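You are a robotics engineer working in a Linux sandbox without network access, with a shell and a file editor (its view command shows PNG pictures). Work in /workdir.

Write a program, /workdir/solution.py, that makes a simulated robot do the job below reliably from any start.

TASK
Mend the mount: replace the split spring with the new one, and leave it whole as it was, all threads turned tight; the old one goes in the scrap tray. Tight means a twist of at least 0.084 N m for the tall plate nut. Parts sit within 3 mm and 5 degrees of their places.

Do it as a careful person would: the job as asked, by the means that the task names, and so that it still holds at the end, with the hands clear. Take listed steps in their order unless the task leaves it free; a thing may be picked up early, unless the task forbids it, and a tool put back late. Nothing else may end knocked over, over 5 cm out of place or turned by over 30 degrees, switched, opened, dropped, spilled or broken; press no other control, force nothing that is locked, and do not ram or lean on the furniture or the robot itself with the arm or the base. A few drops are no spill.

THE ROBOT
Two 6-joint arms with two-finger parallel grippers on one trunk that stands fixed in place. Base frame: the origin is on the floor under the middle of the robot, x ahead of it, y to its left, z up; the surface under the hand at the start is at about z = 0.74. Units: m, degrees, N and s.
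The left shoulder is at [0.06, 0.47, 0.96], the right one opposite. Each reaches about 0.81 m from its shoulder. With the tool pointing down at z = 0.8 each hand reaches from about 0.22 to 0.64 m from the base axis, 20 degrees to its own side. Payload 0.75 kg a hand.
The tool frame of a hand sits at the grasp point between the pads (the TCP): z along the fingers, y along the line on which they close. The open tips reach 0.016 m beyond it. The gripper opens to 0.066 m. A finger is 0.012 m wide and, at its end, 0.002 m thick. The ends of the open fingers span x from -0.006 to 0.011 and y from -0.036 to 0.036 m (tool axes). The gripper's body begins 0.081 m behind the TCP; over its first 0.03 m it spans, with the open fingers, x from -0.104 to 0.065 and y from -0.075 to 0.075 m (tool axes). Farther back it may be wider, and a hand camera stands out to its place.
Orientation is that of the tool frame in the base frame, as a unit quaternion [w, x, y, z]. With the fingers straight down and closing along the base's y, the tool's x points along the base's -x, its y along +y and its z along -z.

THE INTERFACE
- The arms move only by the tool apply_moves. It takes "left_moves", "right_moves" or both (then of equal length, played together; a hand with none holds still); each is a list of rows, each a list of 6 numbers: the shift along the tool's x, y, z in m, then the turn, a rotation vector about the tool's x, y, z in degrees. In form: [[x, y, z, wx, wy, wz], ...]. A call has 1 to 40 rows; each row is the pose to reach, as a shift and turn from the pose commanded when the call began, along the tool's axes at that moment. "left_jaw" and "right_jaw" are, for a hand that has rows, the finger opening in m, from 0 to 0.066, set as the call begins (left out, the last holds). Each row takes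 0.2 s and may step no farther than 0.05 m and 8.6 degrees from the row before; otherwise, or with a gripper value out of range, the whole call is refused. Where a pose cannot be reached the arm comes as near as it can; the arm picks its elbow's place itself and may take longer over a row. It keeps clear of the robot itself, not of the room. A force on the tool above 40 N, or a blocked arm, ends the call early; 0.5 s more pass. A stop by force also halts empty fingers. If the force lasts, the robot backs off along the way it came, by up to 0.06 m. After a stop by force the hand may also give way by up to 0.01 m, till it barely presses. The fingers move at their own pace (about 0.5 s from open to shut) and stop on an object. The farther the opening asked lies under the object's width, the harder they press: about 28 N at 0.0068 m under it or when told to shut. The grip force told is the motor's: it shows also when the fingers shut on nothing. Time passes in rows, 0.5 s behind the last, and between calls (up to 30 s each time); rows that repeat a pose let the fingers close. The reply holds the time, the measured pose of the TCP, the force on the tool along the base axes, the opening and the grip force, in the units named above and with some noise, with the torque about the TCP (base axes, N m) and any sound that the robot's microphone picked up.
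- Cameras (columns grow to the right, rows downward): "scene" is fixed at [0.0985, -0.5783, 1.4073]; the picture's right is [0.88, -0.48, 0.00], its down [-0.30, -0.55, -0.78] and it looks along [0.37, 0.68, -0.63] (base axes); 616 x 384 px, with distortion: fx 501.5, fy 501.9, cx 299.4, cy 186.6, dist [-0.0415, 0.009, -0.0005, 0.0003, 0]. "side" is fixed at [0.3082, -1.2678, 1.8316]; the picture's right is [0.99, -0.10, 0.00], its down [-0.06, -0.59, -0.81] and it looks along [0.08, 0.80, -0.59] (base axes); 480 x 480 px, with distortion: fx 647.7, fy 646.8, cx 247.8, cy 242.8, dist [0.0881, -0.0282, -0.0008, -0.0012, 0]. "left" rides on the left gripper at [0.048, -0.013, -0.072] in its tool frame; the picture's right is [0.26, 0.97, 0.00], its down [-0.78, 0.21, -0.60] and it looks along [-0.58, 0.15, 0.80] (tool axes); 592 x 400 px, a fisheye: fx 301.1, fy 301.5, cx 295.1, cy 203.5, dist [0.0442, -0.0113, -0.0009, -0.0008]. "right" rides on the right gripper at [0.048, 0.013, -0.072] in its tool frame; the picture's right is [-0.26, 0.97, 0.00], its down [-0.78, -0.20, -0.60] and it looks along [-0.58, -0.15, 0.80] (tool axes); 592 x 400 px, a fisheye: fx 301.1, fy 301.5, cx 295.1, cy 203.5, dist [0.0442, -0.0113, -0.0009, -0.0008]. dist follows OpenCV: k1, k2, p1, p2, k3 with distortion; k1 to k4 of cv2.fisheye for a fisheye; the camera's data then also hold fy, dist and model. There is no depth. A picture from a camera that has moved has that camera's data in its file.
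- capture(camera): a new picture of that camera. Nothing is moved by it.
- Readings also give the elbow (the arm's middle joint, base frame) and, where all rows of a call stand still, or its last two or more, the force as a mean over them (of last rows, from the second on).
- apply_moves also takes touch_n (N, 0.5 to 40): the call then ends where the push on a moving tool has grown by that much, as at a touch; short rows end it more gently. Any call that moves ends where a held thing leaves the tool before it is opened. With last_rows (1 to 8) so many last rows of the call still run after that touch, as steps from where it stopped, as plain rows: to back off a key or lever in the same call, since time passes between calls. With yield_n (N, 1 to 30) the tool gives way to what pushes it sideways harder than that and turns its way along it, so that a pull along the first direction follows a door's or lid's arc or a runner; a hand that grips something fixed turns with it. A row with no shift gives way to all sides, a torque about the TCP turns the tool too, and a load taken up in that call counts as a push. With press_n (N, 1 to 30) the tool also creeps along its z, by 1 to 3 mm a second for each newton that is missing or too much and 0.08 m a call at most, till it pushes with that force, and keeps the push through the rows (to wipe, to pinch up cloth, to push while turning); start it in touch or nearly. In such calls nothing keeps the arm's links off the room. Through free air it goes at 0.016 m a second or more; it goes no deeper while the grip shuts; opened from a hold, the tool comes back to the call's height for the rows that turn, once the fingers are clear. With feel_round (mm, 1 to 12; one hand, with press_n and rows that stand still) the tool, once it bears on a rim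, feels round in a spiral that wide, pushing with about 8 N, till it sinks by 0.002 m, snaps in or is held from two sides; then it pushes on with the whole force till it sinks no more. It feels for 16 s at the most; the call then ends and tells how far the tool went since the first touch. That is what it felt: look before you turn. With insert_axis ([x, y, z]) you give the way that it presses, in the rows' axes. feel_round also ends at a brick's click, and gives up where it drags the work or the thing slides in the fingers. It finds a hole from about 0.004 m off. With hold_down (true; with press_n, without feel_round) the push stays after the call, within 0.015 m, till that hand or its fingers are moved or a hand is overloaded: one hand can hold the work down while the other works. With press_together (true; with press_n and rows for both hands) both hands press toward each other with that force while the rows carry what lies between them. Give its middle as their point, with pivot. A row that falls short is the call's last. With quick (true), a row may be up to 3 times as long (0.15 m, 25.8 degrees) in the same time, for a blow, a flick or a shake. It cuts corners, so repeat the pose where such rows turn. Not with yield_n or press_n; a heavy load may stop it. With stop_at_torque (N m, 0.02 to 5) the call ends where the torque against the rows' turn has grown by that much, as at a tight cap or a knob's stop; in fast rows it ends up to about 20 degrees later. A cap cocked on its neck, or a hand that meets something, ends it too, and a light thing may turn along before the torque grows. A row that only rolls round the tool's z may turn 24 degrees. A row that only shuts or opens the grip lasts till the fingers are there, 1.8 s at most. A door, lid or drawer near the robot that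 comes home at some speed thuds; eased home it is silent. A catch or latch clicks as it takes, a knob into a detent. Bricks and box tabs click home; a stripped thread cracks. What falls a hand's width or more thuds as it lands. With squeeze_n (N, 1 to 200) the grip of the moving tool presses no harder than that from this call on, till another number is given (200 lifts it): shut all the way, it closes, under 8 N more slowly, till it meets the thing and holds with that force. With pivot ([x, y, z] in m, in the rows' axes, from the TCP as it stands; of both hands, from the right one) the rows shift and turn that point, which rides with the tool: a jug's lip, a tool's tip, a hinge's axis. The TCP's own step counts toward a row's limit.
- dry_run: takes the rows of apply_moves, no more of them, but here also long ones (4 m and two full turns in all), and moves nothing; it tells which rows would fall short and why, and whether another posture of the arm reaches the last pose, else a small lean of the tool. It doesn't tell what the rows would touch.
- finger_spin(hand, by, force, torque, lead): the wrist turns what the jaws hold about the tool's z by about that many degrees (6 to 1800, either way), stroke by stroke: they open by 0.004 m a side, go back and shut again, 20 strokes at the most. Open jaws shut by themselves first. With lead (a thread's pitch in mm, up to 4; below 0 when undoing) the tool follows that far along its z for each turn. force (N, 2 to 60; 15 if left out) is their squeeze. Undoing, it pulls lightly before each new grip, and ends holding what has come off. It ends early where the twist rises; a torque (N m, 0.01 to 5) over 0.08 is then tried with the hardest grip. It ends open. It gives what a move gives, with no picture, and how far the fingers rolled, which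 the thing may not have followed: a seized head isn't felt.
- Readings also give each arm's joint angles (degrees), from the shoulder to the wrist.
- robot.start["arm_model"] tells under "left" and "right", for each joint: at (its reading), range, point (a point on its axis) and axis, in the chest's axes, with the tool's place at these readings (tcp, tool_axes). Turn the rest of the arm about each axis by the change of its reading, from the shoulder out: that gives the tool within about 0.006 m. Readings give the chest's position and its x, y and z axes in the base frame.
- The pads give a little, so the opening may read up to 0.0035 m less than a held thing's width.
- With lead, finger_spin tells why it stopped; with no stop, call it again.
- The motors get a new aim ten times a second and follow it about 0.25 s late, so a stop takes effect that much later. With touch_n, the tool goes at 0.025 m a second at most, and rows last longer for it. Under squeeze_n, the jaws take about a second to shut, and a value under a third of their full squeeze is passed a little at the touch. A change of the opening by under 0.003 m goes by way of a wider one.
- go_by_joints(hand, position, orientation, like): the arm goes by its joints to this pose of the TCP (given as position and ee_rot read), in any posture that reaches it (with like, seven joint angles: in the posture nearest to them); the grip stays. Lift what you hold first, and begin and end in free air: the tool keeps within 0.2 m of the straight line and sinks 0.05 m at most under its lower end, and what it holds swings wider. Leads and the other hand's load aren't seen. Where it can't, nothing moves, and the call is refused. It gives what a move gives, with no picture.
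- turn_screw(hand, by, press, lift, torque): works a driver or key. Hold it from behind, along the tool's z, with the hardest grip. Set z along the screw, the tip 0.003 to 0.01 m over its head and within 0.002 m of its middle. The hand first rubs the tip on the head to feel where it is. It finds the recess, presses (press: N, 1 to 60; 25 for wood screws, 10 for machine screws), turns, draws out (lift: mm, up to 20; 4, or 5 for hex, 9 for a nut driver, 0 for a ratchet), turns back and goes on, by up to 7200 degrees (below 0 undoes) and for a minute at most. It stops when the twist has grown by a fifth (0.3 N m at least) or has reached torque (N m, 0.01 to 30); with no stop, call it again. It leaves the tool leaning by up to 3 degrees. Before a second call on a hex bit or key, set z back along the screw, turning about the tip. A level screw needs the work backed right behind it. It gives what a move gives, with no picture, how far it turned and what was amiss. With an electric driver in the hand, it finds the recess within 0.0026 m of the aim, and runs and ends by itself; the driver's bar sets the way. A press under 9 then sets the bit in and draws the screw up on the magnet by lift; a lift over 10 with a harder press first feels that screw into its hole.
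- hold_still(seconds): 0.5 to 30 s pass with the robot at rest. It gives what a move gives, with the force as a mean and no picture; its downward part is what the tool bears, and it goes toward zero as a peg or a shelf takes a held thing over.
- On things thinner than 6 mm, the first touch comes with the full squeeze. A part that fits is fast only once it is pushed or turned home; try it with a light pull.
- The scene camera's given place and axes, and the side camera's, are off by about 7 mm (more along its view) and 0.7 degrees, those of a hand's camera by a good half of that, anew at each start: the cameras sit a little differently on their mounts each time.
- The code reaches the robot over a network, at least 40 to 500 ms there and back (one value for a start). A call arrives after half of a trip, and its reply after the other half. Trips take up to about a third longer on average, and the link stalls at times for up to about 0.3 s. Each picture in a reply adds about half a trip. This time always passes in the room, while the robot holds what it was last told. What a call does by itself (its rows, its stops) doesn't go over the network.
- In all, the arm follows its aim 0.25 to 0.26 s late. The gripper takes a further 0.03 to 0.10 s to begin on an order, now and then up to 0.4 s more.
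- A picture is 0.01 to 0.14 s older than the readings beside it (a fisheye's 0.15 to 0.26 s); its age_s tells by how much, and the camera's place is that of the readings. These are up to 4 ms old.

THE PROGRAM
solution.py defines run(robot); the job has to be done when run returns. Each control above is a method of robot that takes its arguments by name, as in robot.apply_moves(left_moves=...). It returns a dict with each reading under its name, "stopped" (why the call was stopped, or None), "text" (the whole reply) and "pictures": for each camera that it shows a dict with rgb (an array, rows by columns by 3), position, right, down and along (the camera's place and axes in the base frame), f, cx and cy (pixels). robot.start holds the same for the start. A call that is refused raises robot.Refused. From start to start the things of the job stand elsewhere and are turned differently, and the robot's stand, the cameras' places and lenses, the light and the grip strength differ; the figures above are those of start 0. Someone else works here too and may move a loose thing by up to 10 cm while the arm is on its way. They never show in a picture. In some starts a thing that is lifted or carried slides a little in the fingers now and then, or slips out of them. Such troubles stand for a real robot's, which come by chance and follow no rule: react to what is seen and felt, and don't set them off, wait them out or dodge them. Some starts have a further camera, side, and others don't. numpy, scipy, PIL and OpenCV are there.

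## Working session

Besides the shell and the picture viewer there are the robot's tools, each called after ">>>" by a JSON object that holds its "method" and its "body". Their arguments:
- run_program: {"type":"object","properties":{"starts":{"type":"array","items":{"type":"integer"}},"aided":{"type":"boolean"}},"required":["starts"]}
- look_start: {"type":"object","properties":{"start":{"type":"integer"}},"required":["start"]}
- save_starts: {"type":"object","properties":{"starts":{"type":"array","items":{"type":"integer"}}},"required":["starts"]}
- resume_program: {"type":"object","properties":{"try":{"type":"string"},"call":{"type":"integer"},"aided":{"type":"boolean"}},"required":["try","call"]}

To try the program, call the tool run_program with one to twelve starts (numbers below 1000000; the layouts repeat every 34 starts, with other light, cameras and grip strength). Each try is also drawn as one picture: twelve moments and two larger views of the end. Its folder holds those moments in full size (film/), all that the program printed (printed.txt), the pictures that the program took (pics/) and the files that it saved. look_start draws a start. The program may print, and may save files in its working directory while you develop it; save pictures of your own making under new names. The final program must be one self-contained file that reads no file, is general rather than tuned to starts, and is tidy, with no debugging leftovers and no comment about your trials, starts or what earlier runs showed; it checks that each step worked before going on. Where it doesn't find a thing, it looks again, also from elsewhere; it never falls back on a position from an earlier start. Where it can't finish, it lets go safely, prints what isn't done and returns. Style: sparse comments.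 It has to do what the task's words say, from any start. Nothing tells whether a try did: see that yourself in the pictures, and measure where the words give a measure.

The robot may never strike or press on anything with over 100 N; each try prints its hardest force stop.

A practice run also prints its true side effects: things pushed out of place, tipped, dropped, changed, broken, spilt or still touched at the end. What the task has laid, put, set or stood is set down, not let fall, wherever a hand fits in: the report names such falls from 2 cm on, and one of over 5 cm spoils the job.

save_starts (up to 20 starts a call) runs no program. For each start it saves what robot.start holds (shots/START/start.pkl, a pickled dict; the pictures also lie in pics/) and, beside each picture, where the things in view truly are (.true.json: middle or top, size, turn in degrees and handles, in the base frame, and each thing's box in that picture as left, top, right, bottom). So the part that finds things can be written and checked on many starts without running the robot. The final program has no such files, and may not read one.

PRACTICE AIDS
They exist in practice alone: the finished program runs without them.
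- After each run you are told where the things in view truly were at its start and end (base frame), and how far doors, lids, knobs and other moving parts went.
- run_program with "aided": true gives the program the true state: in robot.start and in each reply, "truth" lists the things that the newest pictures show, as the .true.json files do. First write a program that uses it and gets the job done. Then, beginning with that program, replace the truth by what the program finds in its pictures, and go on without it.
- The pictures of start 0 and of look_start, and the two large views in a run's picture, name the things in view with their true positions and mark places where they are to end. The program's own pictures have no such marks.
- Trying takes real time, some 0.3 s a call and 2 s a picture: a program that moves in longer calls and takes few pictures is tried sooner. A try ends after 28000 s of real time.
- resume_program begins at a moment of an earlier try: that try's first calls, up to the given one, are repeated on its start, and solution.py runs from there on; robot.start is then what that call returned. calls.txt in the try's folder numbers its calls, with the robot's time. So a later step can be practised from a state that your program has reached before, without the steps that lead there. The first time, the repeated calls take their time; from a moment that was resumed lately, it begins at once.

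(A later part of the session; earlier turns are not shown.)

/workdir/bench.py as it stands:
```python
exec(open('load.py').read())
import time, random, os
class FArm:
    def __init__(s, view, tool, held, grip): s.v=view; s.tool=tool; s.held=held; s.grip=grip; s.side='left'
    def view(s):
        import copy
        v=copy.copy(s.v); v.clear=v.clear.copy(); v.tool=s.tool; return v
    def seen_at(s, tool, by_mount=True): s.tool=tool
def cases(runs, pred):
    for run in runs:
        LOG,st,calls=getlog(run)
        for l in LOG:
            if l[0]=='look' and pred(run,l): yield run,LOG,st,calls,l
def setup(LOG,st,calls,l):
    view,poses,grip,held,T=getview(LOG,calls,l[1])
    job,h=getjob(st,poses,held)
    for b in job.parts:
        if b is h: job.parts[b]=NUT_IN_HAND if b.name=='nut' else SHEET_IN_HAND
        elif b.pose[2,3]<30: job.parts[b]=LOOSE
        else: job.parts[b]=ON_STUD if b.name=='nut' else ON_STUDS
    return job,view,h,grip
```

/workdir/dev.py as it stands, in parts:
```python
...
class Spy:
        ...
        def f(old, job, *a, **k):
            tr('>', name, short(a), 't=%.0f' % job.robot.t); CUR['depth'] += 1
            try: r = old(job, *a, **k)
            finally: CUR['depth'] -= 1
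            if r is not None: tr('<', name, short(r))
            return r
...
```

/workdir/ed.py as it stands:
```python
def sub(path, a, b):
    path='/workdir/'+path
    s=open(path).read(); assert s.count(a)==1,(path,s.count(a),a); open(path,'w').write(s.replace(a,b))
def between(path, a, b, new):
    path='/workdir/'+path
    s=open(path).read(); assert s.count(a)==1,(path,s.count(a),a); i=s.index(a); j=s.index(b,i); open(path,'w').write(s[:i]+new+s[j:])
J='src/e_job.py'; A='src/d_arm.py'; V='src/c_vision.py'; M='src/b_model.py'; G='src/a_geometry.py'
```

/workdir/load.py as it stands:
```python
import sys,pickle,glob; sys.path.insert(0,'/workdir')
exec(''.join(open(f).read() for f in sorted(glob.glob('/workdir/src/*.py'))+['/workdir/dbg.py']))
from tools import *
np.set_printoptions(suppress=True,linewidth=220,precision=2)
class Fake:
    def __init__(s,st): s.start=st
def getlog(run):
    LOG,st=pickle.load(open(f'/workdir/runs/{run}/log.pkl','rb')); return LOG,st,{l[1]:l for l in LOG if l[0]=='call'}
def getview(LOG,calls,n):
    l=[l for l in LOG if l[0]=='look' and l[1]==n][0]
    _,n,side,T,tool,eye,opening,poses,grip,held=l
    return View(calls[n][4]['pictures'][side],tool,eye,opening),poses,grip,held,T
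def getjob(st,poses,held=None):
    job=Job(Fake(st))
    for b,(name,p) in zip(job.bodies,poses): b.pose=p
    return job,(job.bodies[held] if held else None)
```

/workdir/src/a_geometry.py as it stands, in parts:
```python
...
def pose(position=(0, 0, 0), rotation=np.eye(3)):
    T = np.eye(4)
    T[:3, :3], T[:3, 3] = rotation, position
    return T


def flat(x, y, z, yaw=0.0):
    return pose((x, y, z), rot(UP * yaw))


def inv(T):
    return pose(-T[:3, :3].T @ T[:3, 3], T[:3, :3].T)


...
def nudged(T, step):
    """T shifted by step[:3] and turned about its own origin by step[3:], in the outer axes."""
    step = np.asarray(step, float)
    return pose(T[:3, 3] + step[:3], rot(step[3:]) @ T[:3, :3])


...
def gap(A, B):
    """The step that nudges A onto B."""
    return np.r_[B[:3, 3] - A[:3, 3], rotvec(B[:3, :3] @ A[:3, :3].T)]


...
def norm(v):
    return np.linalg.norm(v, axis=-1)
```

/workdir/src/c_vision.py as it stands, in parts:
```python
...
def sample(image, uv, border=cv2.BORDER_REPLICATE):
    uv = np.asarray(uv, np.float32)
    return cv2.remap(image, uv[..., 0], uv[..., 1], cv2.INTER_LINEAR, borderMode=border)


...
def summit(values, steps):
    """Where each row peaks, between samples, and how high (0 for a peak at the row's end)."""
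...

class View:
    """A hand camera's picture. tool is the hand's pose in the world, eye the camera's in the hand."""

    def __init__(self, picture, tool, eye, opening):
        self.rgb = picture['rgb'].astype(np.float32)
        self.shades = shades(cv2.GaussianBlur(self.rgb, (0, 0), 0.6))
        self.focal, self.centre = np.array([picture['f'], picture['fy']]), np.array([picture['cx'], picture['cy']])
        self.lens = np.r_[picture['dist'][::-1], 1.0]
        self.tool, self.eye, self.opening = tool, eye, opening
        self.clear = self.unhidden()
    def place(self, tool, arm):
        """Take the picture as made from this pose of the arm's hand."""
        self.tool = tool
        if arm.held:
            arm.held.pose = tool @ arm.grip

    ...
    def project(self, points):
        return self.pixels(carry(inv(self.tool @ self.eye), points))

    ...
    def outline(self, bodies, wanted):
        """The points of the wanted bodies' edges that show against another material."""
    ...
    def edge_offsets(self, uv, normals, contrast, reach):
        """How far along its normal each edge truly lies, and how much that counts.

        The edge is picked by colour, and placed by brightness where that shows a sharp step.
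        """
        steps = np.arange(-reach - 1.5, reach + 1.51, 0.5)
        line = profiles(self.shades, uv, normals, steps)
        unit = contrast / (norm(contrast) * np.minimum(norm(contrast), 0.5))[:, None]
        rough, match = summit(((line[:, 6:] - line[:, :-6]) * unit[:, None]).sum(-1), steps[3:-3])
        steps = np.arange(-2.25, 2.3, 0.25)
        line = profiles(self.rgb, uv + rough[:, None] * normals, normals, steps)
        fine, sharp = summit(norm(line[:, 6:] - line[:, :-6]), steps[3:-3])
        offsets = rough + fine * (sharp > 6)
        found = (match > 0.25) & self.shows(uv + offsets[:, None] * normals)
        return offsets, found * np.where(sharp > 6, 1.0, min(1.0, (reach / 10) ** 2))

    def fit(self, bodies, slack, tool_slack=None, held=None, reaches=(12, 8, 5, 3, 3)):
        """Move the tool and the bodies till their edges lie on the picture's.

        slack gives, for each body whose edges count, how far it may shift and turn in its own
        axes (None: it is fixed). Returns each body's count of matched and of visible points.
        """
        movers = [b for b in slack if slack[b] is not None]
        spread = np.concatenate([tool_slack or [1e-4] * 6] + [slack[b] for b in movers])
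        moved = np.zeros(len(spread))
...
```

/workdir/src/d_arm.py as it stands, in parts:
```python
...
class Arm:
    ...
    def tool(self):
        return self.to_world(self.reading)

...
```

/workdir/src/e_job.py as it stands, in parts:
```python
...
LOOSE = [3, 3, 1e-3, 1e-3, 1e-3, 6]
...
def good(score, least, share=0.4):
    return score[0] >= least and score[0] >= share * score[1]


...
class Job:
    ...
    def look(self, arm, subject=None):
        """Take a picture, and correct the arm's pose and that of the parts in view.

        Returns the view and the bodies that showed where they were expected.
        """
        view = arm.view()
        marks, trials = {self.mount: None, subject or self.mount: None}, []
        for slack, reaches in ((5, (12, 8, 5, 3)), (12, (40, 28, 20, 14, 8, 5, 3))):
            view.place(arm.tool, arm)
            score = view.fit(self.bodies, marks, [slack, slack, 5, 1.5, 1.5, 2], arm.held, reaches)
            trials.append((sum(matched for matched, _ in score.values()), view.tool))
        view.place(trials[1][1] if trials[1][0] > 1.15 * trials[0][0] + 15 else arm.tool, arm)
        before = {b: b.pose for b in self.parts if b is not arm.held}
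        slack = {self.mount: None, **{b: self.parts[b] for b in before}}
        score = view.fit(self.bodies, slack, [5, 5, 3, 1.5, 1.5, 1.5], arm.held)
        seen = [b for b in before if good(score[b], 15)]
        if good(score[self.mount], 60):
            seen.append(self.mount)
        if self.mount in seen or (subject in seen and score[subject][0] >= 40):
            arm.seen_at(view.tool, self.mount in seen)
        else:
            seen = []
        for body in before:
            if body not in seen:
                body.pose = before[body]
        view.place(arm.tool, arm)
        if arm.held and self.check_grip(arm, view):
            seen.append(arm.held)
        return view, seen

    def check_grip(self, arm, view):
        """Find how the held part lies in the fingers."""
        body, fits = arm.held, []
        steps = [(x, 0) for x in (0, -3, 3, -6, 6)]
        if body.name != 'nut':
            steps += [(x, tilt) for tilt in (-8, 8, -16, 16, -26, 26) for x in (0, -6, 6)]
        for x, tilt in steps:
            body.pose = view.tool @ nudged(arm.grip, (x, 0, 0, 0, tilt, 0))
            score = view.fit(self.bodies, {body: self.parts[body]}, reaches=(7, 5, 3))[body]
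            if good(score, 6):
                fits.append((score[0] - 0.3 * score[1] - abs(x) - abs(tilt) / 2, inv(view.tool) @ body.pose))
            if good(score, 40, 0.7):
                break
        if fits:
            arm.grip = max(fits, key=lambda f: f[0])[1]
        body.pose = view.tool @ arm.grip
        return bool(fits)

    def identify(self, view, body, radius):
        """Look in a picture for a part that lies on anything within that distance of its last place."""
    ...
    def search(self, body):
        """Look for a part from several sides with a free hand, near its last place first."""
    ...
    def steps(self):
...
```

```bash
cd /workdir && cat > e2.py <<'E'
from ed import *
sub(V, '''        unit = contrast / (norm(contrast) * np.minimum(norm(contrast), 0.5))[:, None]
        rough, match = summit(((line[:, 6:] - line[:, :-6]) * unit[:, None]).sum(-1), steps[3:-3])
''', '''        rough, match = summit(likeness(line[:, 6:] - line[:, :-6], contrast[:, None]), steps[3:-3])
''')
sub(V, '''class View:
''', '''def likeness(rise, contrast):
    """How much of the expected contrast a change of shade has; strong ones need not show in full."""
    return (rise * contrast).sum(-1) / (norm(contrast) * np.minimum(norm(contrast), 0.5))


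class View:
''')
sub(V, '''    def fit(self, bodies, slack''', '''    def sweep(self, bodies, body, radius):
        """The level shift within that radius which brings most of a body's edges onto their contrast."""
        _, points, _, normals, contrast = self.outline(bodies, [body])
        if len(points) < 10:
            return np.zeros(3)
        shifts = np.mgrid[-1:1:31j, -1:1:31j, 0:1].reshape(3, -1).T * radius
        uv, soft = self.project(points + shifts[:, None]), cv2.GaussianBlur(self.shades, (0, 0), 1.5)
        match = likeness(sample(soft, uv + 4 * normals) - sample(soft, uv - 4 * normals), contrast).clip(0, 0.7)
        return shifts[(match * sample(self.clear, uv, cv2.BORDER_CONSTANT)).sum(1).argmax()]

    def fit(self, bodies, slack''')
between(J, "        view = arm.view()\n        marks, trials", "    def check_grip(", '''        view, trials = arm.view(), []
        view.place(arm.tool, arm)
        for shift in (np.zeros(3), view.sweep(self.bodies, self.mount, 30)):
            view.place(pose(-shift) @ arm.tool, arm)
            score = view.fit(self.bodies, {self.mount: None}, [5, 5, 5, 1.5, 1.5, 2], arm.held, (14, 8, 5, 3))
            trials.append((score[self.mount][0], view.tool))
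        view.place(trials[1][1] if trials[1][0] > 1.15 * trials[0][0] + 15 else arm.tool, arm)
        before = {b: b.pose for b in self.parts if b is not arm.held and norm(b.pose[:2, 3] - arm.tool[:2, 3]) < 130}
        if subject in before and self.parts[subject] is LOOSE:
            subject.pose = pose(view.sweep(self.bodies, subject, min(30, subject.size[0]))) @ subject.pose
        slack = {self.mount: None, **{b: self.parts[b] for b in before}}
        score = view.fit(self.bodies, slack, [5, 5, 3, 1.5, 1.5, 1.5], arm.held)
        seen = [b for b in before if good(score[b], 15)]
        if good(score[self.mount], 60):
            seen.append(self.mount)
            arm.seen_at(view.tool)
        elif subject in seen and score[subject][0] >= 40 and self.parts[subject] is LOOSE:
            # A loose part tells the hand's height and lean, but not where on the board both are.
            back = pose((arm.tool - view.tool)[:3, 3] * [1, 1, 0])
            seen, subject.pose = [subject], back @ subject.pose
            arm.seen_at(back @ view.tool, False)
        else:
            seen = []
        for body in before:
            if body not in seen:
                body.pose = before[body]
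        view.place(arm.tool, arm)
        if arm.held and self.check_grip(arm, view):
            seen.append(arm.held)
        return view, seen

''')
E
python e2.py; cat > t8.py <<'E'
exec(open('bench.py').read())
rng=np.random.default_rng(1)
runs=['014_start%d'%s for s in ((3,19,23,2,25),(6,7,33,13,5))[int(sys.argv[1])]]
res={}
t0=time.time()
for run,LOG,st,calls,l in cases(runs, lambda r,l: (l[4][2,3]>105 or l[4][2,3]<50) and norm(gap(l[3],l[4]))>0.01 and not (r.endswith('t7') and 300<l[1]<380) and not (r.endswith('25') and l[1]>316) and not (r.endswith('13') and l[1]>510)):
    job,view,h,grip=setup(LOG,st,calls,l)
    if rng.random()>(.35 if h is None or h.name=='nut' else .8): continue
    ref=l[4]
    sub=min([b for b in job.parts if b is not h],key=lambda b: norm(b.pose[:2,3]-ref[:2,3]))
    if h is not None: sub=job.tray if sub is job.tray else job.mount
    if h is not None and sub is job.mount and norm(ref[:2,3])>70: continue
    if norm(sub.pose[:2,3]-ref[:2,3])>70: continue
    rel=inv(ref)@sub.pose
    poses=[b.pose for b in job.bodies]
    for size in ((3,12,25) if ref[2,3]>105 else (3,)):
        for b,p in zip(job.bodies,poses): b.pose=p
        a=rng.uniform(0,6.28); k=1 if ref[2,3]>105 else .4
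        arm=FArm(view,nudged(ref,(size*np.cos(a),size*np.sin(a),rng.normal()*3*k,rng.normal()*k,rng.normal()*k,rng.normal()*2*k)),h,grip)
        v,seen=job.look(arm,None if sub is job.mount else sub)
        err=norm((inv(arm.tool)@sub.pose)[:3,3]-rel[:3,3])
        ok=sub in seen if job.parts.get(sub) is LOOSE else job.mount in seen
        kind='good' if ok and err<(2.5 if sub is not job.tray else 8) else 'WRONG' if ok else 'unseen'
        res.setdefault((sub.name,h.name if h else '',job.parts.get(sub) is LOOSE,size),[]).append(kind)
        if kind=='WRONG' and err>3.5 or kind=='unseen' and size<20: print(run,l[1],sub.name,size,kind,round(err,1),[b.name for b in seen],flush=True)
    if time.time()-t0>500: break
from collections import Counter
for k in sorted(res): print(k,dict(Counter(res[k])))
print(time.time()-t0)
E
export OMP_NUM_THREADS=1; python t8.py 0 > tmp/o0 2>&1 & python t8.py 1 > tmp/o1 2>&1; wait; cat tmp/o0 tmp/o1
```

```text
014_start3 24 nut 12 unseen 12.4 []
014_start19 526 nut 12 unseen 0.1 ['new spring', 'plate', 'mount']
014_start23 187 nut 12 unseen 13.6 []
('mount', 'new spring', False, 3) {'good': 2}
('mount', 'new spring', False, 12) {'good': 2}
('mount', 'new spring', False, 25) {'good': 2}
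('mount', 'plate', False, 3) {'good': 6}
('mount', 'plate', False, 12) {'good': 6}
('mount', 'plate', False, 25) {'good': 6}
('new spring', '', True, 3) {'good': 4}
('new spring', '', True, 12) {'good': 2}
('new spring', '', True, 25) {'good': 2}
('nut', '', False, 3) {'good': 9}
('nut', '', False, 12) {'unseen': 2, 'good': 6, 'WRONG': 1}
('nut', '', False, 25) {'good': 9}
('nut', '', True, 3) {'good': 13}
('nut', '', True, 12) {'good': 4, 'unseen': 1}
('nut', '', True, 25) {'good': 5}
('plate', '', False, 3) {'good': 3}
('plate', '', False, 12) {'good': 3}
('plate', '', False, 25) {'good': 3}
('plate', '', True, 3) {'good': 8}
('plate', '', True, 12) {'good': 4}
('plate', '', True, 25) {'good': 4}
('split spring', '', False, 3) {'good': 2}
('split spring', '', False, 12) {'good': 2}
('split spring', '', False, 25) {'good': 2}
('tray', 'split spring', True, 3) {'good': 11}
('tray', 'split spring', True, 12) {'good': 7}
('tray', 'split spring', True, 25) {'good': 6, 'unseen': 1}
214.58229756355286
014_start6 21 nut 12 unseen 12.4 []
014_start7 249 plate 12 unseen 13.8 []
014_start7 466 nut 12 unseen 4.5 ['plate', 'mount']
014_start13 5 split spring 12 unseen 11.0 []
('mount', 'new spring', False, 3) {'good': 2}
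('mount', 'new spring', False, 12) {'good': 2}
('mount', 'new spring', False, 25) {'good': 2}
('mount', 'plate', False, 3) {'good': 8}
('mount', 'plate', False, 12) {'good': 8}
('mount', 'plate', False, 25) {'good': 8}
('new spring', '', True, 3) {'good': 3}
('new spring', '', True, 12) {'good': 1}
('new spring', '', True, 25) {'good': 1}
('nut', '', False, 3) {'good': 8}
('nut', '', False, 12) {'unseen': 1, 'good': 7}
('nut', '', False, 25) {'good': 8}
('nut', '', True, 3) {'good': 21}
('nut', '', True, 12) {'good': 7, 'unseen': 1}
('nut', '', True, 25) {'good': 6, 'WRONG': 1, 'unseen': 1}
('plate', '', False, 3) {'good': 3, 'WRONG': 1}
('plate', '', False, 12) {'good': 3, 'unseen': 1}
('plate', '', False, 25) {'good': 4}
('plate', '', True, 3) {'good': 7}
('plate', '', True, 12) {'good': 2}
('plate', '', True, 25) {'good': 2}
('split spring', '', False, 3) {'good': 3}
('split spring', '', False, 12) {'good': 2, 'unseen': 1}
('split spring', '', False, 25) {'good': 3}
('tray', 'split spring', True, 3) {'good': 8}
('tray', 'split spring', True, 12) {'good': 5}
('tray', 'split spring', True, 25) {'good': 4, 'unseen': 1}
215.78636503219604
```

```bash
cd /workdir && cat > e3.py <<'E'
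from ed import *
between(J, "        view, trials = arm.view(), []\n", "        before = {b: b.pose for b in self.parts if b is not arm.held and", '''        view, best, least = arm.view(), arm.tool, 40
        view.place(best, arm)
        for shift in (np.zeros(3), view.sweep(self.bodies, self.mount, 30)):
            view.place(pose(-shift) @ arm.tool, arm)
            score = view.fit(self.bodies, {self.mount: None}, [5, 5, 5, 1.5, 1.5, 2], arm.held, (14, 8, 5, 3))[self.mount]
            if good(score, least, 0.3):
                best, least = view.tool, 1.15 * score[0] + 15
        view.place(best, arm)
''')
between(J, "    def check_grip(", "    def identify(", '''    def check_grip(self, arm, view):
        """Find how the held part lies in the fingers: it may have slid along them, or tipped."""
        body, fits = arm.held, []
        if body.name == 'nut':
            rounds = [[(0, 0, 0)], [(x, 0, 0) for x in (-3, 3, -6, 6)]]
        else:
            along = np.array([0, -1, 1, -2, 2, -3, 3]) * body.size[0] / 16
            rounds = [[(x, 0, 0) for x in along],
                      [(x, z, tilt) for x in along[[0, 3, 4]] for z in (0, -5, -10) for tilt in (0, -9, 9, -18, 18, -27, 27)]]
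        for starts in rounds:
            for x, z, tilt in starts:
                body.pose = view.tool @ nudged(arm.grip @ flat(x * (body.name != 'nut'), 0, 0), (x * (body.name == 'nut'), 0, z, 0, tilt, 0))
                score = view.fit(self.bodies, {body: self.parts[body]}, reaches=(7, 5, 3) if body.name == 'nut' else (14, 7, 4, 3))[body]
                if good(score, 6):
                    fits.append((score[0] - 0.3 * score[1] - abs(x) / 3 - abs(z) - abs(tilt) / 2, good(score, 25, 0.65), inv(view.tool) @ body.pose))
            if fits and max(fits, key=lambda f: f[0])[1]:
                break
        if fits:
            arm.grip = max(fits, key=lambda f: f[0])[2]
        body.pose = view.tool @ arm.grip
        return bool(fits)

''')
E
python e3.py; cat > t23.py <<'E'
exec(open('bench.py').read())
# perturb the grip and see whether check_grip comes back
rng=np.random.default_rng(2)
runs=['014_start%d'%s for s in ((3,19,23,2,25),(6,7,33,13,5))[int(sys.argv[1])]]
res={}
t0=time.time()
for run,LOG,st,calls,l in cases(runs, lambda r,l: l[9] is not None and not (r.endswith('t7') and 300<l[1]<354) and not (r.endswith('t2') and l[1]>290)):
    job,view,h,grip=setup(LOG,st,calls,l)
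    if h.name=='nut' or rng.random()>.6: continue
    for kind in ('none','slide','deep','tip'):
        d=dict(none=(0,0,0),slide=(rng.uniform(-1,1)*h.size[0]/6,0,0),deep=(rng.normal()*2,rng.uniform(2,9),rng.normal()*3),tip=(rng.normal()*2,0,rng.uniform(-25,25)))[kind]
        arm=FArm(view,l[4],h,nudged(grip@flat(d[0],0,0),(0,0,d[1],0,d[2],0)))
        t=time.time(); ok=job.check_grip(arm,view); t=time.time()-t
        e=gap(grip,arm.grip); err=norm(e*[1,1,1,.5,.5,.5])
        r='good' if ok and err<2 else 'WRONG' if ok else 'unseen'
        res.setdefault((h.name,kind),[]).append(r)
        if r!='good': print(run,l[1],h.name,kind,np.array(d),r,e[[0,2,4]],'z %.0f t %.1f'%(l[4][2,3],t),flush=True)
    if time.time()-t0>500: break
from collections import Counter
for k in sorted(res): print(k,dict(Counter(res[k])))
print(time.time()-t0)
E
export OMP_NUM_THREADS=1; python t23.py 0 > tmp/o0 2>&1 & python t23.py 1 > tmp/o1 2>&1; wait; cat tmp/o0 tmp/o1
```

```text
014_start3 279 plate deep [0.91 6.43 1.64] WRONG [-1.03  1.85 -2.08] z 126 t 0.5
014_start3 304 plate deep [ 0.49  6.3  -2.29] WRONG [-1.09  1.87 -1.5 ] z 124 t 0.5
014_start3 306 plate deep [-2.13  5.15 -7.3 ] WRONG [-1.38  2.92 -4.48] z 34 t 0.5
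014_start3 325 split spring slide [-19.97   0.     0.  ] WRONG [19.7   3.3  -0.02] z 123 t 0.5
014_start3 325 split spring deep [2.86 2.34 0.46] WRONG [-2.45 -0.42 -0.  ] z 123 t 0.5
014_start3 327 split spring slide [-17.88   0.     0.  ] WRONG [17.62  3.   -0.01] z 119 t 0.6
014_start19 259 plate tip [-1.7   0.   12.61] WRONG [ 0.85 -1.54  2.  ] z 122 t 0.3
014_start19 341 plate tip [  0.26   0.   -21.67] WRONG [-0.03  2.6  -9.12] z 98 t 7.5
014_start23 272 plate deep [ 2.38  7.51 -2.29] WRONG [-1.54  2.36 -2.16] z 127 t 0.6
014_start23 274 plate deep [2.13 5.69 1.42] WRONG [-0.97  1.65 -1.76] z 29 t 0.6
014_start23 359 plate deep [ 0.76  6.24 -2.11] WRONG [-0.99  1.85 -2.03] z 89 t 0.5
014_start23 369 plate deep [-4.9   5.78  3.01] WRONG [0.58 3.17 6.04] z 70 t 0.5
014_start23 369 plate tip [-0.78  0.   12.77] WRONG [ 2.54  0.49 10.8 ] z 70 t 0.7
014_start2 223 plate deep [ 0.64  4.08 -4.6 ] WRONG [-0.95  1.63 -1.69] z 128 t 0.7
014_start25 250 plate deep [-1.21  6.23 -4.55] WRONG [-1.6   3.   -3.59] z 28 t 0.8
('new spring', 'deep') {'good': 8}
('new spring', 'none') {'good': 8}
('new spring', 'slide') {'good': 8}
('new spring', 'tip') {'good': 8}
('plate', 'deep') {'WRONG': 9, 'good': 25}
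('plate', 'none') {'good': 34}
('plate', 'slide') {'good': 34}
('plate', 'tip') {'good': 31, 'WRONG': 3}
('split spring', 'deep') {'WRONG': 1, 'good': 9}
('split spring', 'none') {'good': 10}
('split spring', 'slide') {'WRONG': 2, 'good': 8}
('split spring', 'tip') {'good': 10}
388.5735547542572
014_start6 255 plate deep [0.91 6.43 1.64] WRONG [-0.79  1.57 -1.99] z 124 t 0.4
014_start6 282 plate deep [ 0.49  6.3  -2.29] WRONG [-1.86  2.95 -2.52] z 124 t 0.6
014_start6 284 plate deep [-2.13  5.15 -7.3 ] WRONG [-2.02  3.64 -4.8 ] z 31 t 0.6
014_start6 305 split spring slide [-19.97   0.     0.  ] WRONG [19.73  3.13 -0.05] z 125 t 0.5
014_start6 307 split spring slide [-17.88   0.     0.  ] WRONG [17.66  2.74 -0.  ] z 116 t 0.7
014_start6 349 new spring deep [-0.36  6.9   1.7 ] WRONG [16.49  1.99 -0.  ] z 58 t 0.8
014_start6 349 new spring tip [ -1.16   0.   -15.92] WRONG [-6.57 -0.79 -0.16] z 58 t 8.5
014_start7 239 plate deep [-3.24  6.34 -0.18] WRONG [-1.3   2.29 -2.01] z 130 t 0.5
014_start7 263 plate deep [-3.98  7.91 -0.36] WRONG [-1.87  3.14 -2.81] z 125 t 0.5
014_start7 265 plate deep [1.08 6.34 0.99] WRONG [-1.26  2.31 -2.46] z 28 t 0.7
014_start7 265 plate tip [-2.48  0.   12.28] WRONG [ 0.93 -1.78  2.2 ] z 28 t 0.6
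014_start33 236 plate deep [ 1.48  7.8  -2.35] WRONG [-1.04  1.96 -2.06] z 126 t 0.7
014_start33 238 plate deep [-0.4   7.39  0.41] WRONG [-1.13  2.24 -2.4 ] z 28 t 0.6
014_start33 378 plate deep [ 0.76  6.24 -2.11] WRONG [-0.68  1.63 -2.06] z 112 t 0.5
014_start13 267 plate deep [ 0.64  4.08 -4.6 ] WRONG [-1.03  1.9  -2.45] z 30 t 0.7
014_start13 357 plate deep [-1.21  6.23 -4.55] WRONG [-1.01  2.16 -3.21] z 91 t 0.6
014_start5 262 plate deep [-0.23  6.74 -4.4 ] WRONG [-1.31  2.39 -2.86] z 127 t 0.7
014_start5 289 plate deep [3.91 6.78 1.53] WRONG [-1.17  1.88 -1.54] z 125 t 0.8
('new spring', 'deep') {'good': 10, 'WRONG': 1}
('new spring', 'none') {'good': 11}
('new spring', 'slide') {'good': 11}
('new spring', 'tip') {'good': 10, 'WRONG': 1}
('plate', 'deep') {'WRONG': 13, 'good': 23}
('plate', 'none') {'good': 36}
('plate', 'slide') {'good': 36}
('plate', 'tip') {'good': 35, 'WRONG': 1}
('split spring', 'deep') {'good': 8}
('split spring', 'none') {'good': 8}
('split spring', 'slide') {'WRONG': 2, 'good': 6}
('split spring', 'tip') {'good': 8}
354.3631069660187
```

```bash
cd /workdir && cat > t24.py <<'E'
import re,glob
for f in sorted(glob.glob('runs/01[34]_*/trace.txt')):
    L=[re.sub(r' +',' ',l.strip()).replace('[ ','[') for l in open(f)]
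    for i,l in enumerate(L):
        if l.startswith('< pick') and 'jaws' in L[i-1]:
            o=float(re.search(r' o([\d.]+)',L[i-1])[1])
            if o<20: continue
            j=i-1; zs=[]
            while 'LOOK' not in L[j]:
                m=re.search(r'(\w+) [lr] t\[\S+ \S+ (\S+?) ?\].*Fz(-?\d+)',L[j])
                if m: zs.append('%s%s/%s'%(m[1][0] if m[1]!='move' else '',m[2],m[3]))
                j-=1
            G=[];slip=''
            for l2 in L[i:i+40]:
                m=re.search(r'G\[(\S+) (\S+?) ?\]',l2)
                if m: G.append(m[2])
                if 'left the tool' in l2: slip='SLIP'; break
                if len(G)==2 or 'jaws' in l2: break
            if G or slip: print(f[5:-10],L[i-1].split()[0],'o%.1f'%o,' '.join(zs[::-1][-5:]),'G',*G,slip)
E
python t24.py > tmp/g.txt; awk '$3 ~ /o2/' tmp/g.txt | awk '{z=$4; sub(/^[a-z]/,"",z); split(z,a,"/"); if (a[1]<30) print}'; echo; awk '$3 ~ /o2/' tmp/g.txt | awk '{z=$4; sub(/^[a-z]/,"",z); split(z,a,"/"); if (a[1]>=30) print}' | head -50; echo;  awk '$3 ~ /o5/' tmp/g.txt
```

```text
013_start1 #358 o23.1 13.6/4 2.6/10 j-0.3/7 G 16.6 16.4 
013_start1 #387 o23.0 13.7/3 2.1/3 1.9/14 j-0.3/13 G 18.4 18.7 
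013_start18 #316 o23.0 13.1/4 1./4 0.1/11 j0.1/12 G 15.9 15.9 
013_start18 #347 o22.8 13.6/4 1.5/4 1.4/14 j0.2/15 G 17.7 17.8 
013_start19 #327 o22.4 t12.6/2 2.6/4 0.4/7 0.5/13 j-0.4/14 G 15.7 16.4 
013_start19 #359 o23.0 13.4/4 0.6/4 0.2/18 j0.4/15 G SLIP
013_start20 #318 o23.3 13.3/4 1.3/4 0.5/11 j0.2/16 G SLIP
013_start20 #335 o23.1 17.8/4 5.1/15 j4.9/24 G 19.2 19.2 
013_start20 #394 o23.1 13.6/4 1.4/3 0.4/16 j0.4/1 G 16.5 16.5 
013_start23 #332 o23.3 13.1/4 2.3/8 2.2/22 j0.4/23 G 19.9 20.2 
013_start23 #396 o22.9 13.5/4 2.2/13 j-0.1/10 G 16.8 17.2 
014_start13 #347 o23.1 12.5/4 1.3/3 0.9/15 r1.2/-4 j-0./1 G 17.4 17.6 
014_start13 #383 o23.1 t12.4/2 2.1/4 0.2/8 r0.3/-6 j1.3/-0 G 17.8 17.9 
014_start19 #333 o23.0 12.6/3 1./5 0.7/12 r1.5/-2 j0.3/1 G 16.9 17. 
014_start19 #375 o22.6 14.1/3 0.6/6 0.7/13 r0.8/-1 j0.1/0 G 17.2 17.4 
014_start23 #349 o23.1 12.5/4 2.5/13 r5.3/-7 j0.3/0 G 19.5 20.3 
014_start23 #383 o23.4 t11.4/4 2.7/5 2.2/13 r4.8/-6 j0.2/-0 G 18.6 19.9 
014_start3 #377 o23.5 13./2 3.6/11 r3.6/-4 j0.4/0 G 16.3 16.4 
014_start3 #411 o23.2 13.3/4 3.5/13 r3.7/-5 j0.4/-0 G 17.2 17.6 
014_start33 #338 o23.1 14.8/4 1.6/10 r1.8/-3 j0.5/-0 G 17.1 17.4 
014_start33 #372 o23.0 13.1/4 t12.5/-2 1.9/4 r2.4/-7 j1.2/-1 G 18.2 18.3 
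014_start6 #362 o23.2 13.4/3 1./6 1./15 r2./-2 j0.2/0 G 17.1 17.1 
014_start6 #396 o23.0 13.3/4 0.9/5 0.7/16 r0.8/-1 j0.2/1 G 17.4 17.7 
014_start7 #393 o23.0 12.6/4 1.1/4 -0.5/12 r-0.4/-4 j0.6/-0 G 17.8 18.2 
014_start7 #432 o23.0 2.8/3 -0.2/3 -0.4/11 r-0.4/-4 j1./-0 G 17.8 17.9 

013_start1 #253 o23.0 t65.9/1 54.1/2 52.3/1 51.7/6 j51.7/7 G 16.1 16.9 
013_start1 #276 o22.8 65.7/3 52.7/4 52.7/6 52.1/15 j52.4/13 G 16.1 17.5 
013_start13 #240 o23.0 64.4/3 53.2/3 51.3/10 j52./6 G 15.8 16.3 
013_start13 #262 o22.9 66.3/3 52.7/3 51.3/6 51.1/12 j52.3/10 G 16.3 16.5 
013_start18 #214 o23.0 64.4/3 53.4/3 51.1/4 50.9/9 j52.1/9 G 19.3 20.2 
013_start18 #239 o22.9 66.5/3 52.4/2 51.3/7 51./13 j52.3/9 G 15.9 16.7 
013_start19 #222 o23.2 68.3/3 t65.3/2 51.4/8 j51.9/4 G 16.3 16.4 
013_start19 #246 o23.0 66.6/3 53.1/4 51.7/6 51.6/12 j51.9/9 G 15.8 16. 
013_start19 #429 o22.7 70.7/3 60./5 t56.1/2 j55.8/7 G 16.5 21.6 
013_start20 #213 o23.4 66.2/3 53./4 52.8/5 52.6/9 j51.8/10 G 18.6 19.6 
013_start20 #235 o23.3 65.1/4 53.3/3 51.7/8 j52./11 G 16.1 16. 
013_start23 #229 o23.2 69.1/3 53.7/4 52.8/7 52.7/12 j52.2/11 G 16.4 17. 
013_start23 #252 o23.2 65.3/5 t64./2 55.3/4 53.7/11 j52.4/10 G 17.5 18.3 
013_start25 #254 o22.9 66.7/3 53.4/4 53.5/6 53.4/11 j51.7/12 G 15.5 15.7 
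013_start25 #277 o23.1 64.6/3 54.4/3 52.8/7 52.6/15 j52.4/14 G 18.5 18.6 
013_start3 #247 o23.3 62.7/-2 t64.3/-4 55./3 j51.6/5 G 17.7 18.5 
013_start3 #271 o22.9 53.4/4 51.2/6 51.3/6 51./13 j52.4/11 G 16.3 16.9 
013_start31 #240 o23.3 61.4/2 55.1/1 53.1/6 53.2/9 j51.8/8 G 15.9 15.2 
013_start31 #262 o22.9 63.8/4 53.5/2 53./9 j53.3/9 G 18.3 18.3 
013_start33 #228 o23.1 67.9/4 53./3 51.2/8 j51.9/8 G 14.9 15. 
013_start33 #250 o23.1 65.2/3 54.1/4 51.1/4 50.8/11 j52.3/11 G 15.5 15.1 
013_start5 #248 o22.8 64.9/2 55.6/4 51.6/3 51.3/12 j51.7/8 G 16.8 17.2 
013_start5 #273 o22.7 66.6/3 52.1/4 51.4/7 51.3/9 j52.6/6 G 15.8 16.1 
013_start6 #247 o22.9 64.2/2 52.9/3 51.2/7 51.1/11 j51.9/8 G 16.8 17.2 
013_start6 #273 o23.0 52.9/4 51.7/4 51.7/7 51.4/11 j52./13 G 15.6 16.7 
014_start13 #236 o23.4 67./4 51.8/3 51.7/8 r51.8/1 j52./0 G 16.4 17. 
014_start13 #259 o23.4 65.4/3 52.6/4 51.6/8 r51.8/-1 j52.3/0 G 16.6 16.5 
014_start19 #228 o23.0 51.6/6 51.6/8 51.4/14 r51.7/-1 j51.8/1 G 16. 15.8 
014_start19 #253 o23.1 61.9/4 52.9/2 51.5/9 r51.6/1 j52.3/-0 G 16.2 16.5 
014_start2 #217 o23.0 51.7/2 51.8/4 51.7/10 r55.3/0 j51.4/3 G 19.1 20.3 
014_start2 #241 o22.9 54.7/4 51.8/2 51.3/11 r51.4/0 j52.5/-1 G 18.9 20.1 
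014_start20 #233 o23.2 54.5/3 52.8/8 52.4/10 r52.6/2 j52.3/1 G 16. 16.3 
014_start20 #257 o23.3 53.6/4 51.9/7 51.7/14 r52./0 j52.6/0 G 16.5 17.5 
014_start23 #242 o23.3 54.6/6 54.7/7 54.6/12 r55./1 j51.9/0 G 16.3 17.5 
014_start23 #266 o23.3 t64.2/3 52.7/4 52.5/12 r52.8/1 j52.3/0 G 17.2 17.6 
014_start25 #218 o23.0 63.6/2 54.3/3 52.3/8 r52.4/0 j52.1/-0 G 15.8 15.9 
014_start25 #242 o23.1 t64.3/1 55./3 52.4/10 r52.6/-0 j52.4/-0 G 16.3 16. 
014_start3 #273 o23.0 65.7/-2 t65.1/-4 53./4 r52.9/2 j51.8/2 G 16.5 17.2 
014_start3 #298 o23.4 65./4 54.2/5 53.9/11 r53.9/2 j52.1/2 G 17. 16.7 
014_start33 #230 o23.2 51.6/4 51.4/8 51.2/13 r51.4/0 j52./-0 G 16.3 16.9 
014_start33 #254 o23.1 54.8/3 51.8/3 50.9/12 r51.2/-2 j52.5/0 G 15.5 15.3 
014_start5 #256 o23.0 66.4/4 52.7/4 50.5/9 r52./-1 j51.8/3 G 17.5 18.4 
014_start5 #283 o23.2 53.3/1 51.3/2 51.1/5 r51./-0 j52.3/0 G 15.9 16.6 
014_start6 #249 o22.9 62.7/2 55./3 51./8 r51.8/-1 j52.4/-0 G 18.1 18.4 
014_start6 #276 o23.1 51.3/6 51.3/8 51./10 r51.1/1 j52.4/0 G 16. 17.1 
014_start7 #233 o23.0 54.1/4 50.7/4 50.6/11 r50.9/1 j52./1 G 18.8 19. 
014_start7 #257 o23.1 52.1/3 51.4/5 51.1/13 r51.3/-1 j52.5/0 G 16. 15.3 

013_start1 #297 o57.0 56.9/3 44.3/2 j44.2/4 G 14.2 14.3 
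013_start1 #321 o57.1 18.5/2 7.6/3 j8./4 G 14.8 14.8 
013_start13 #283 o57.4 56.5/4 45.4/3 j45.1/4 G 15.5 15.6 
013_start18 #259 o57.0 60.1/2 44.9/3 j44./5 G 15.1 15.3 
013_start18 #282 o57.2 20.2/4 6.4/4 j6.1/5 G 13.5 13.4 
013_start19 #268 o57.1 56.6/4 t55.3/4 45.3/3 j44.8/4 G 15.5 15.6 
013_start19 #291 o57.0 19.6/3 7.3/4 j6.4/6 G 14. 13.9 
013_start20 #256 o57.4 57.2/3 43.2/2 t42.4/2 j42.4/5 G 12.5 12.3 
013_start20 #286 o57.3 20./4 t19.3/2 7.6/3 j7.4/6 G 19.6 19.6 
013_start23 #272 o57.2 56.4/3 45.1/4 j44.9/5 G 13.1 13.2 
013_start23 #298 o57.2 10.2/2 t3.9/3 t4./2 t6.7/2 j6.8/3 G 12.7 12.6 
013_start25 #298 o56.9 56.7/3 42.9/4 j42.7/4 G 11.5 11.5 
013_start31 #282 o57.0 57.2/4 44.3/3 j43.8/4 G 12.8 12.9 
013_start33 #270 o57.0 57.2/4 44.8/4 j44.2/7 G 14.6 14.6 
013_start5 #295 o57.1 55.1/2 45.3/3 t43.5/3 j43.3/3 G 13.9 13.8 
013_start6 #295 o57.3 55.1/3 43.4/4 j43./6 G 14.1 14. 
014_start13 #280 o57.1 57./4 44.1/4 j42.7/3 G 13.2 13.2 
014_start13 #304 o57.3 18.3/2 6.2/3 j6./2 G 14.4 14.4 
014_start19 #278 o57.3 52.9/2 t54.2/-1 47./2 t44.4/1 j44.3/2 G 15.1 15.1 
014_start19 #302 o57.1 18.6/3 6.2/3 j6.2/3 G 13.6 13.6 
014_start2 #263 o57.1 58.1/4 43.2/3 j42.5/6 G 13.2 13.2 
014_start2 #287 o57.0 20.2/3 6./4 j6.1/3 G 14.5 14.4 
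014_start20 #279 o57.2 56.9/3 44.3/4 j43.4/5 G 13.4 13.5 
014_start20 #303 o57.2 20.3/4 6.5/3 j5.1/5 G 13.5 13.5 
014_start20 #362 o57.2 1.5/3 -0.6/5 -0.8/8 r-0.7/-1 j1.2/-0 G 18. 18. 
014_start23 #289 o57.3 56.7/2 44.3/3 t43./1 j42.8/4 G 11.3 11.2 
014_start23 #314 o57.2 17.8/4 8.2/3 t6.6/2 j5.9/3 G 15. 15. 
014_start25 #263 o56.8 57./3 44.3/4 j44.1/5 G 13.8 13.8 
014_start25 #287 o57.2 17.1/2 8.1/3 j8.2/4 G 14.8 14.1 
014_start25 #311 o57.4 10.8/3 1.9/6 1.6/8 r1.7/1 j1./0 G SLIP
014_start3 #319 o57.4 57.1/3 43.5/3 j42.4/4 G 10.3 10.3 
014_start3 #343 o57.0 20.8/3 6.2/4 j6.2/6 G 12.5 12.5 
014_start33 #275 o57.6 58.1/3 44.5/3 j44./4 G 14.6 14.6 
014_start33 #300 o57.2 19.8/3 t18.6/1 4.4/4 j4.7/2 G 14. 14. 
014_start5 #308 o57.3 41.7/2 t39.3/2 t41.8/-1 t45.2/1 j45.9/-0 G 16.1 
014_start6 #298 o57.3 57.1/4 43.8/3 j42.8/3 G 13.8 13.9 
014_start6 #323 o57.1 19.1/2 5.5/3 j5.4/2 G 12.6 12.6 
014_start7 #282 o57.2 t42.1/3 t41.5/2 t41./1 t44.9/1 j45./1 G 15.4 15.5 
014_start7 #307 o57.1 18.8/2 4.4/3 j4.5/4 G 13.6 12.7 
```

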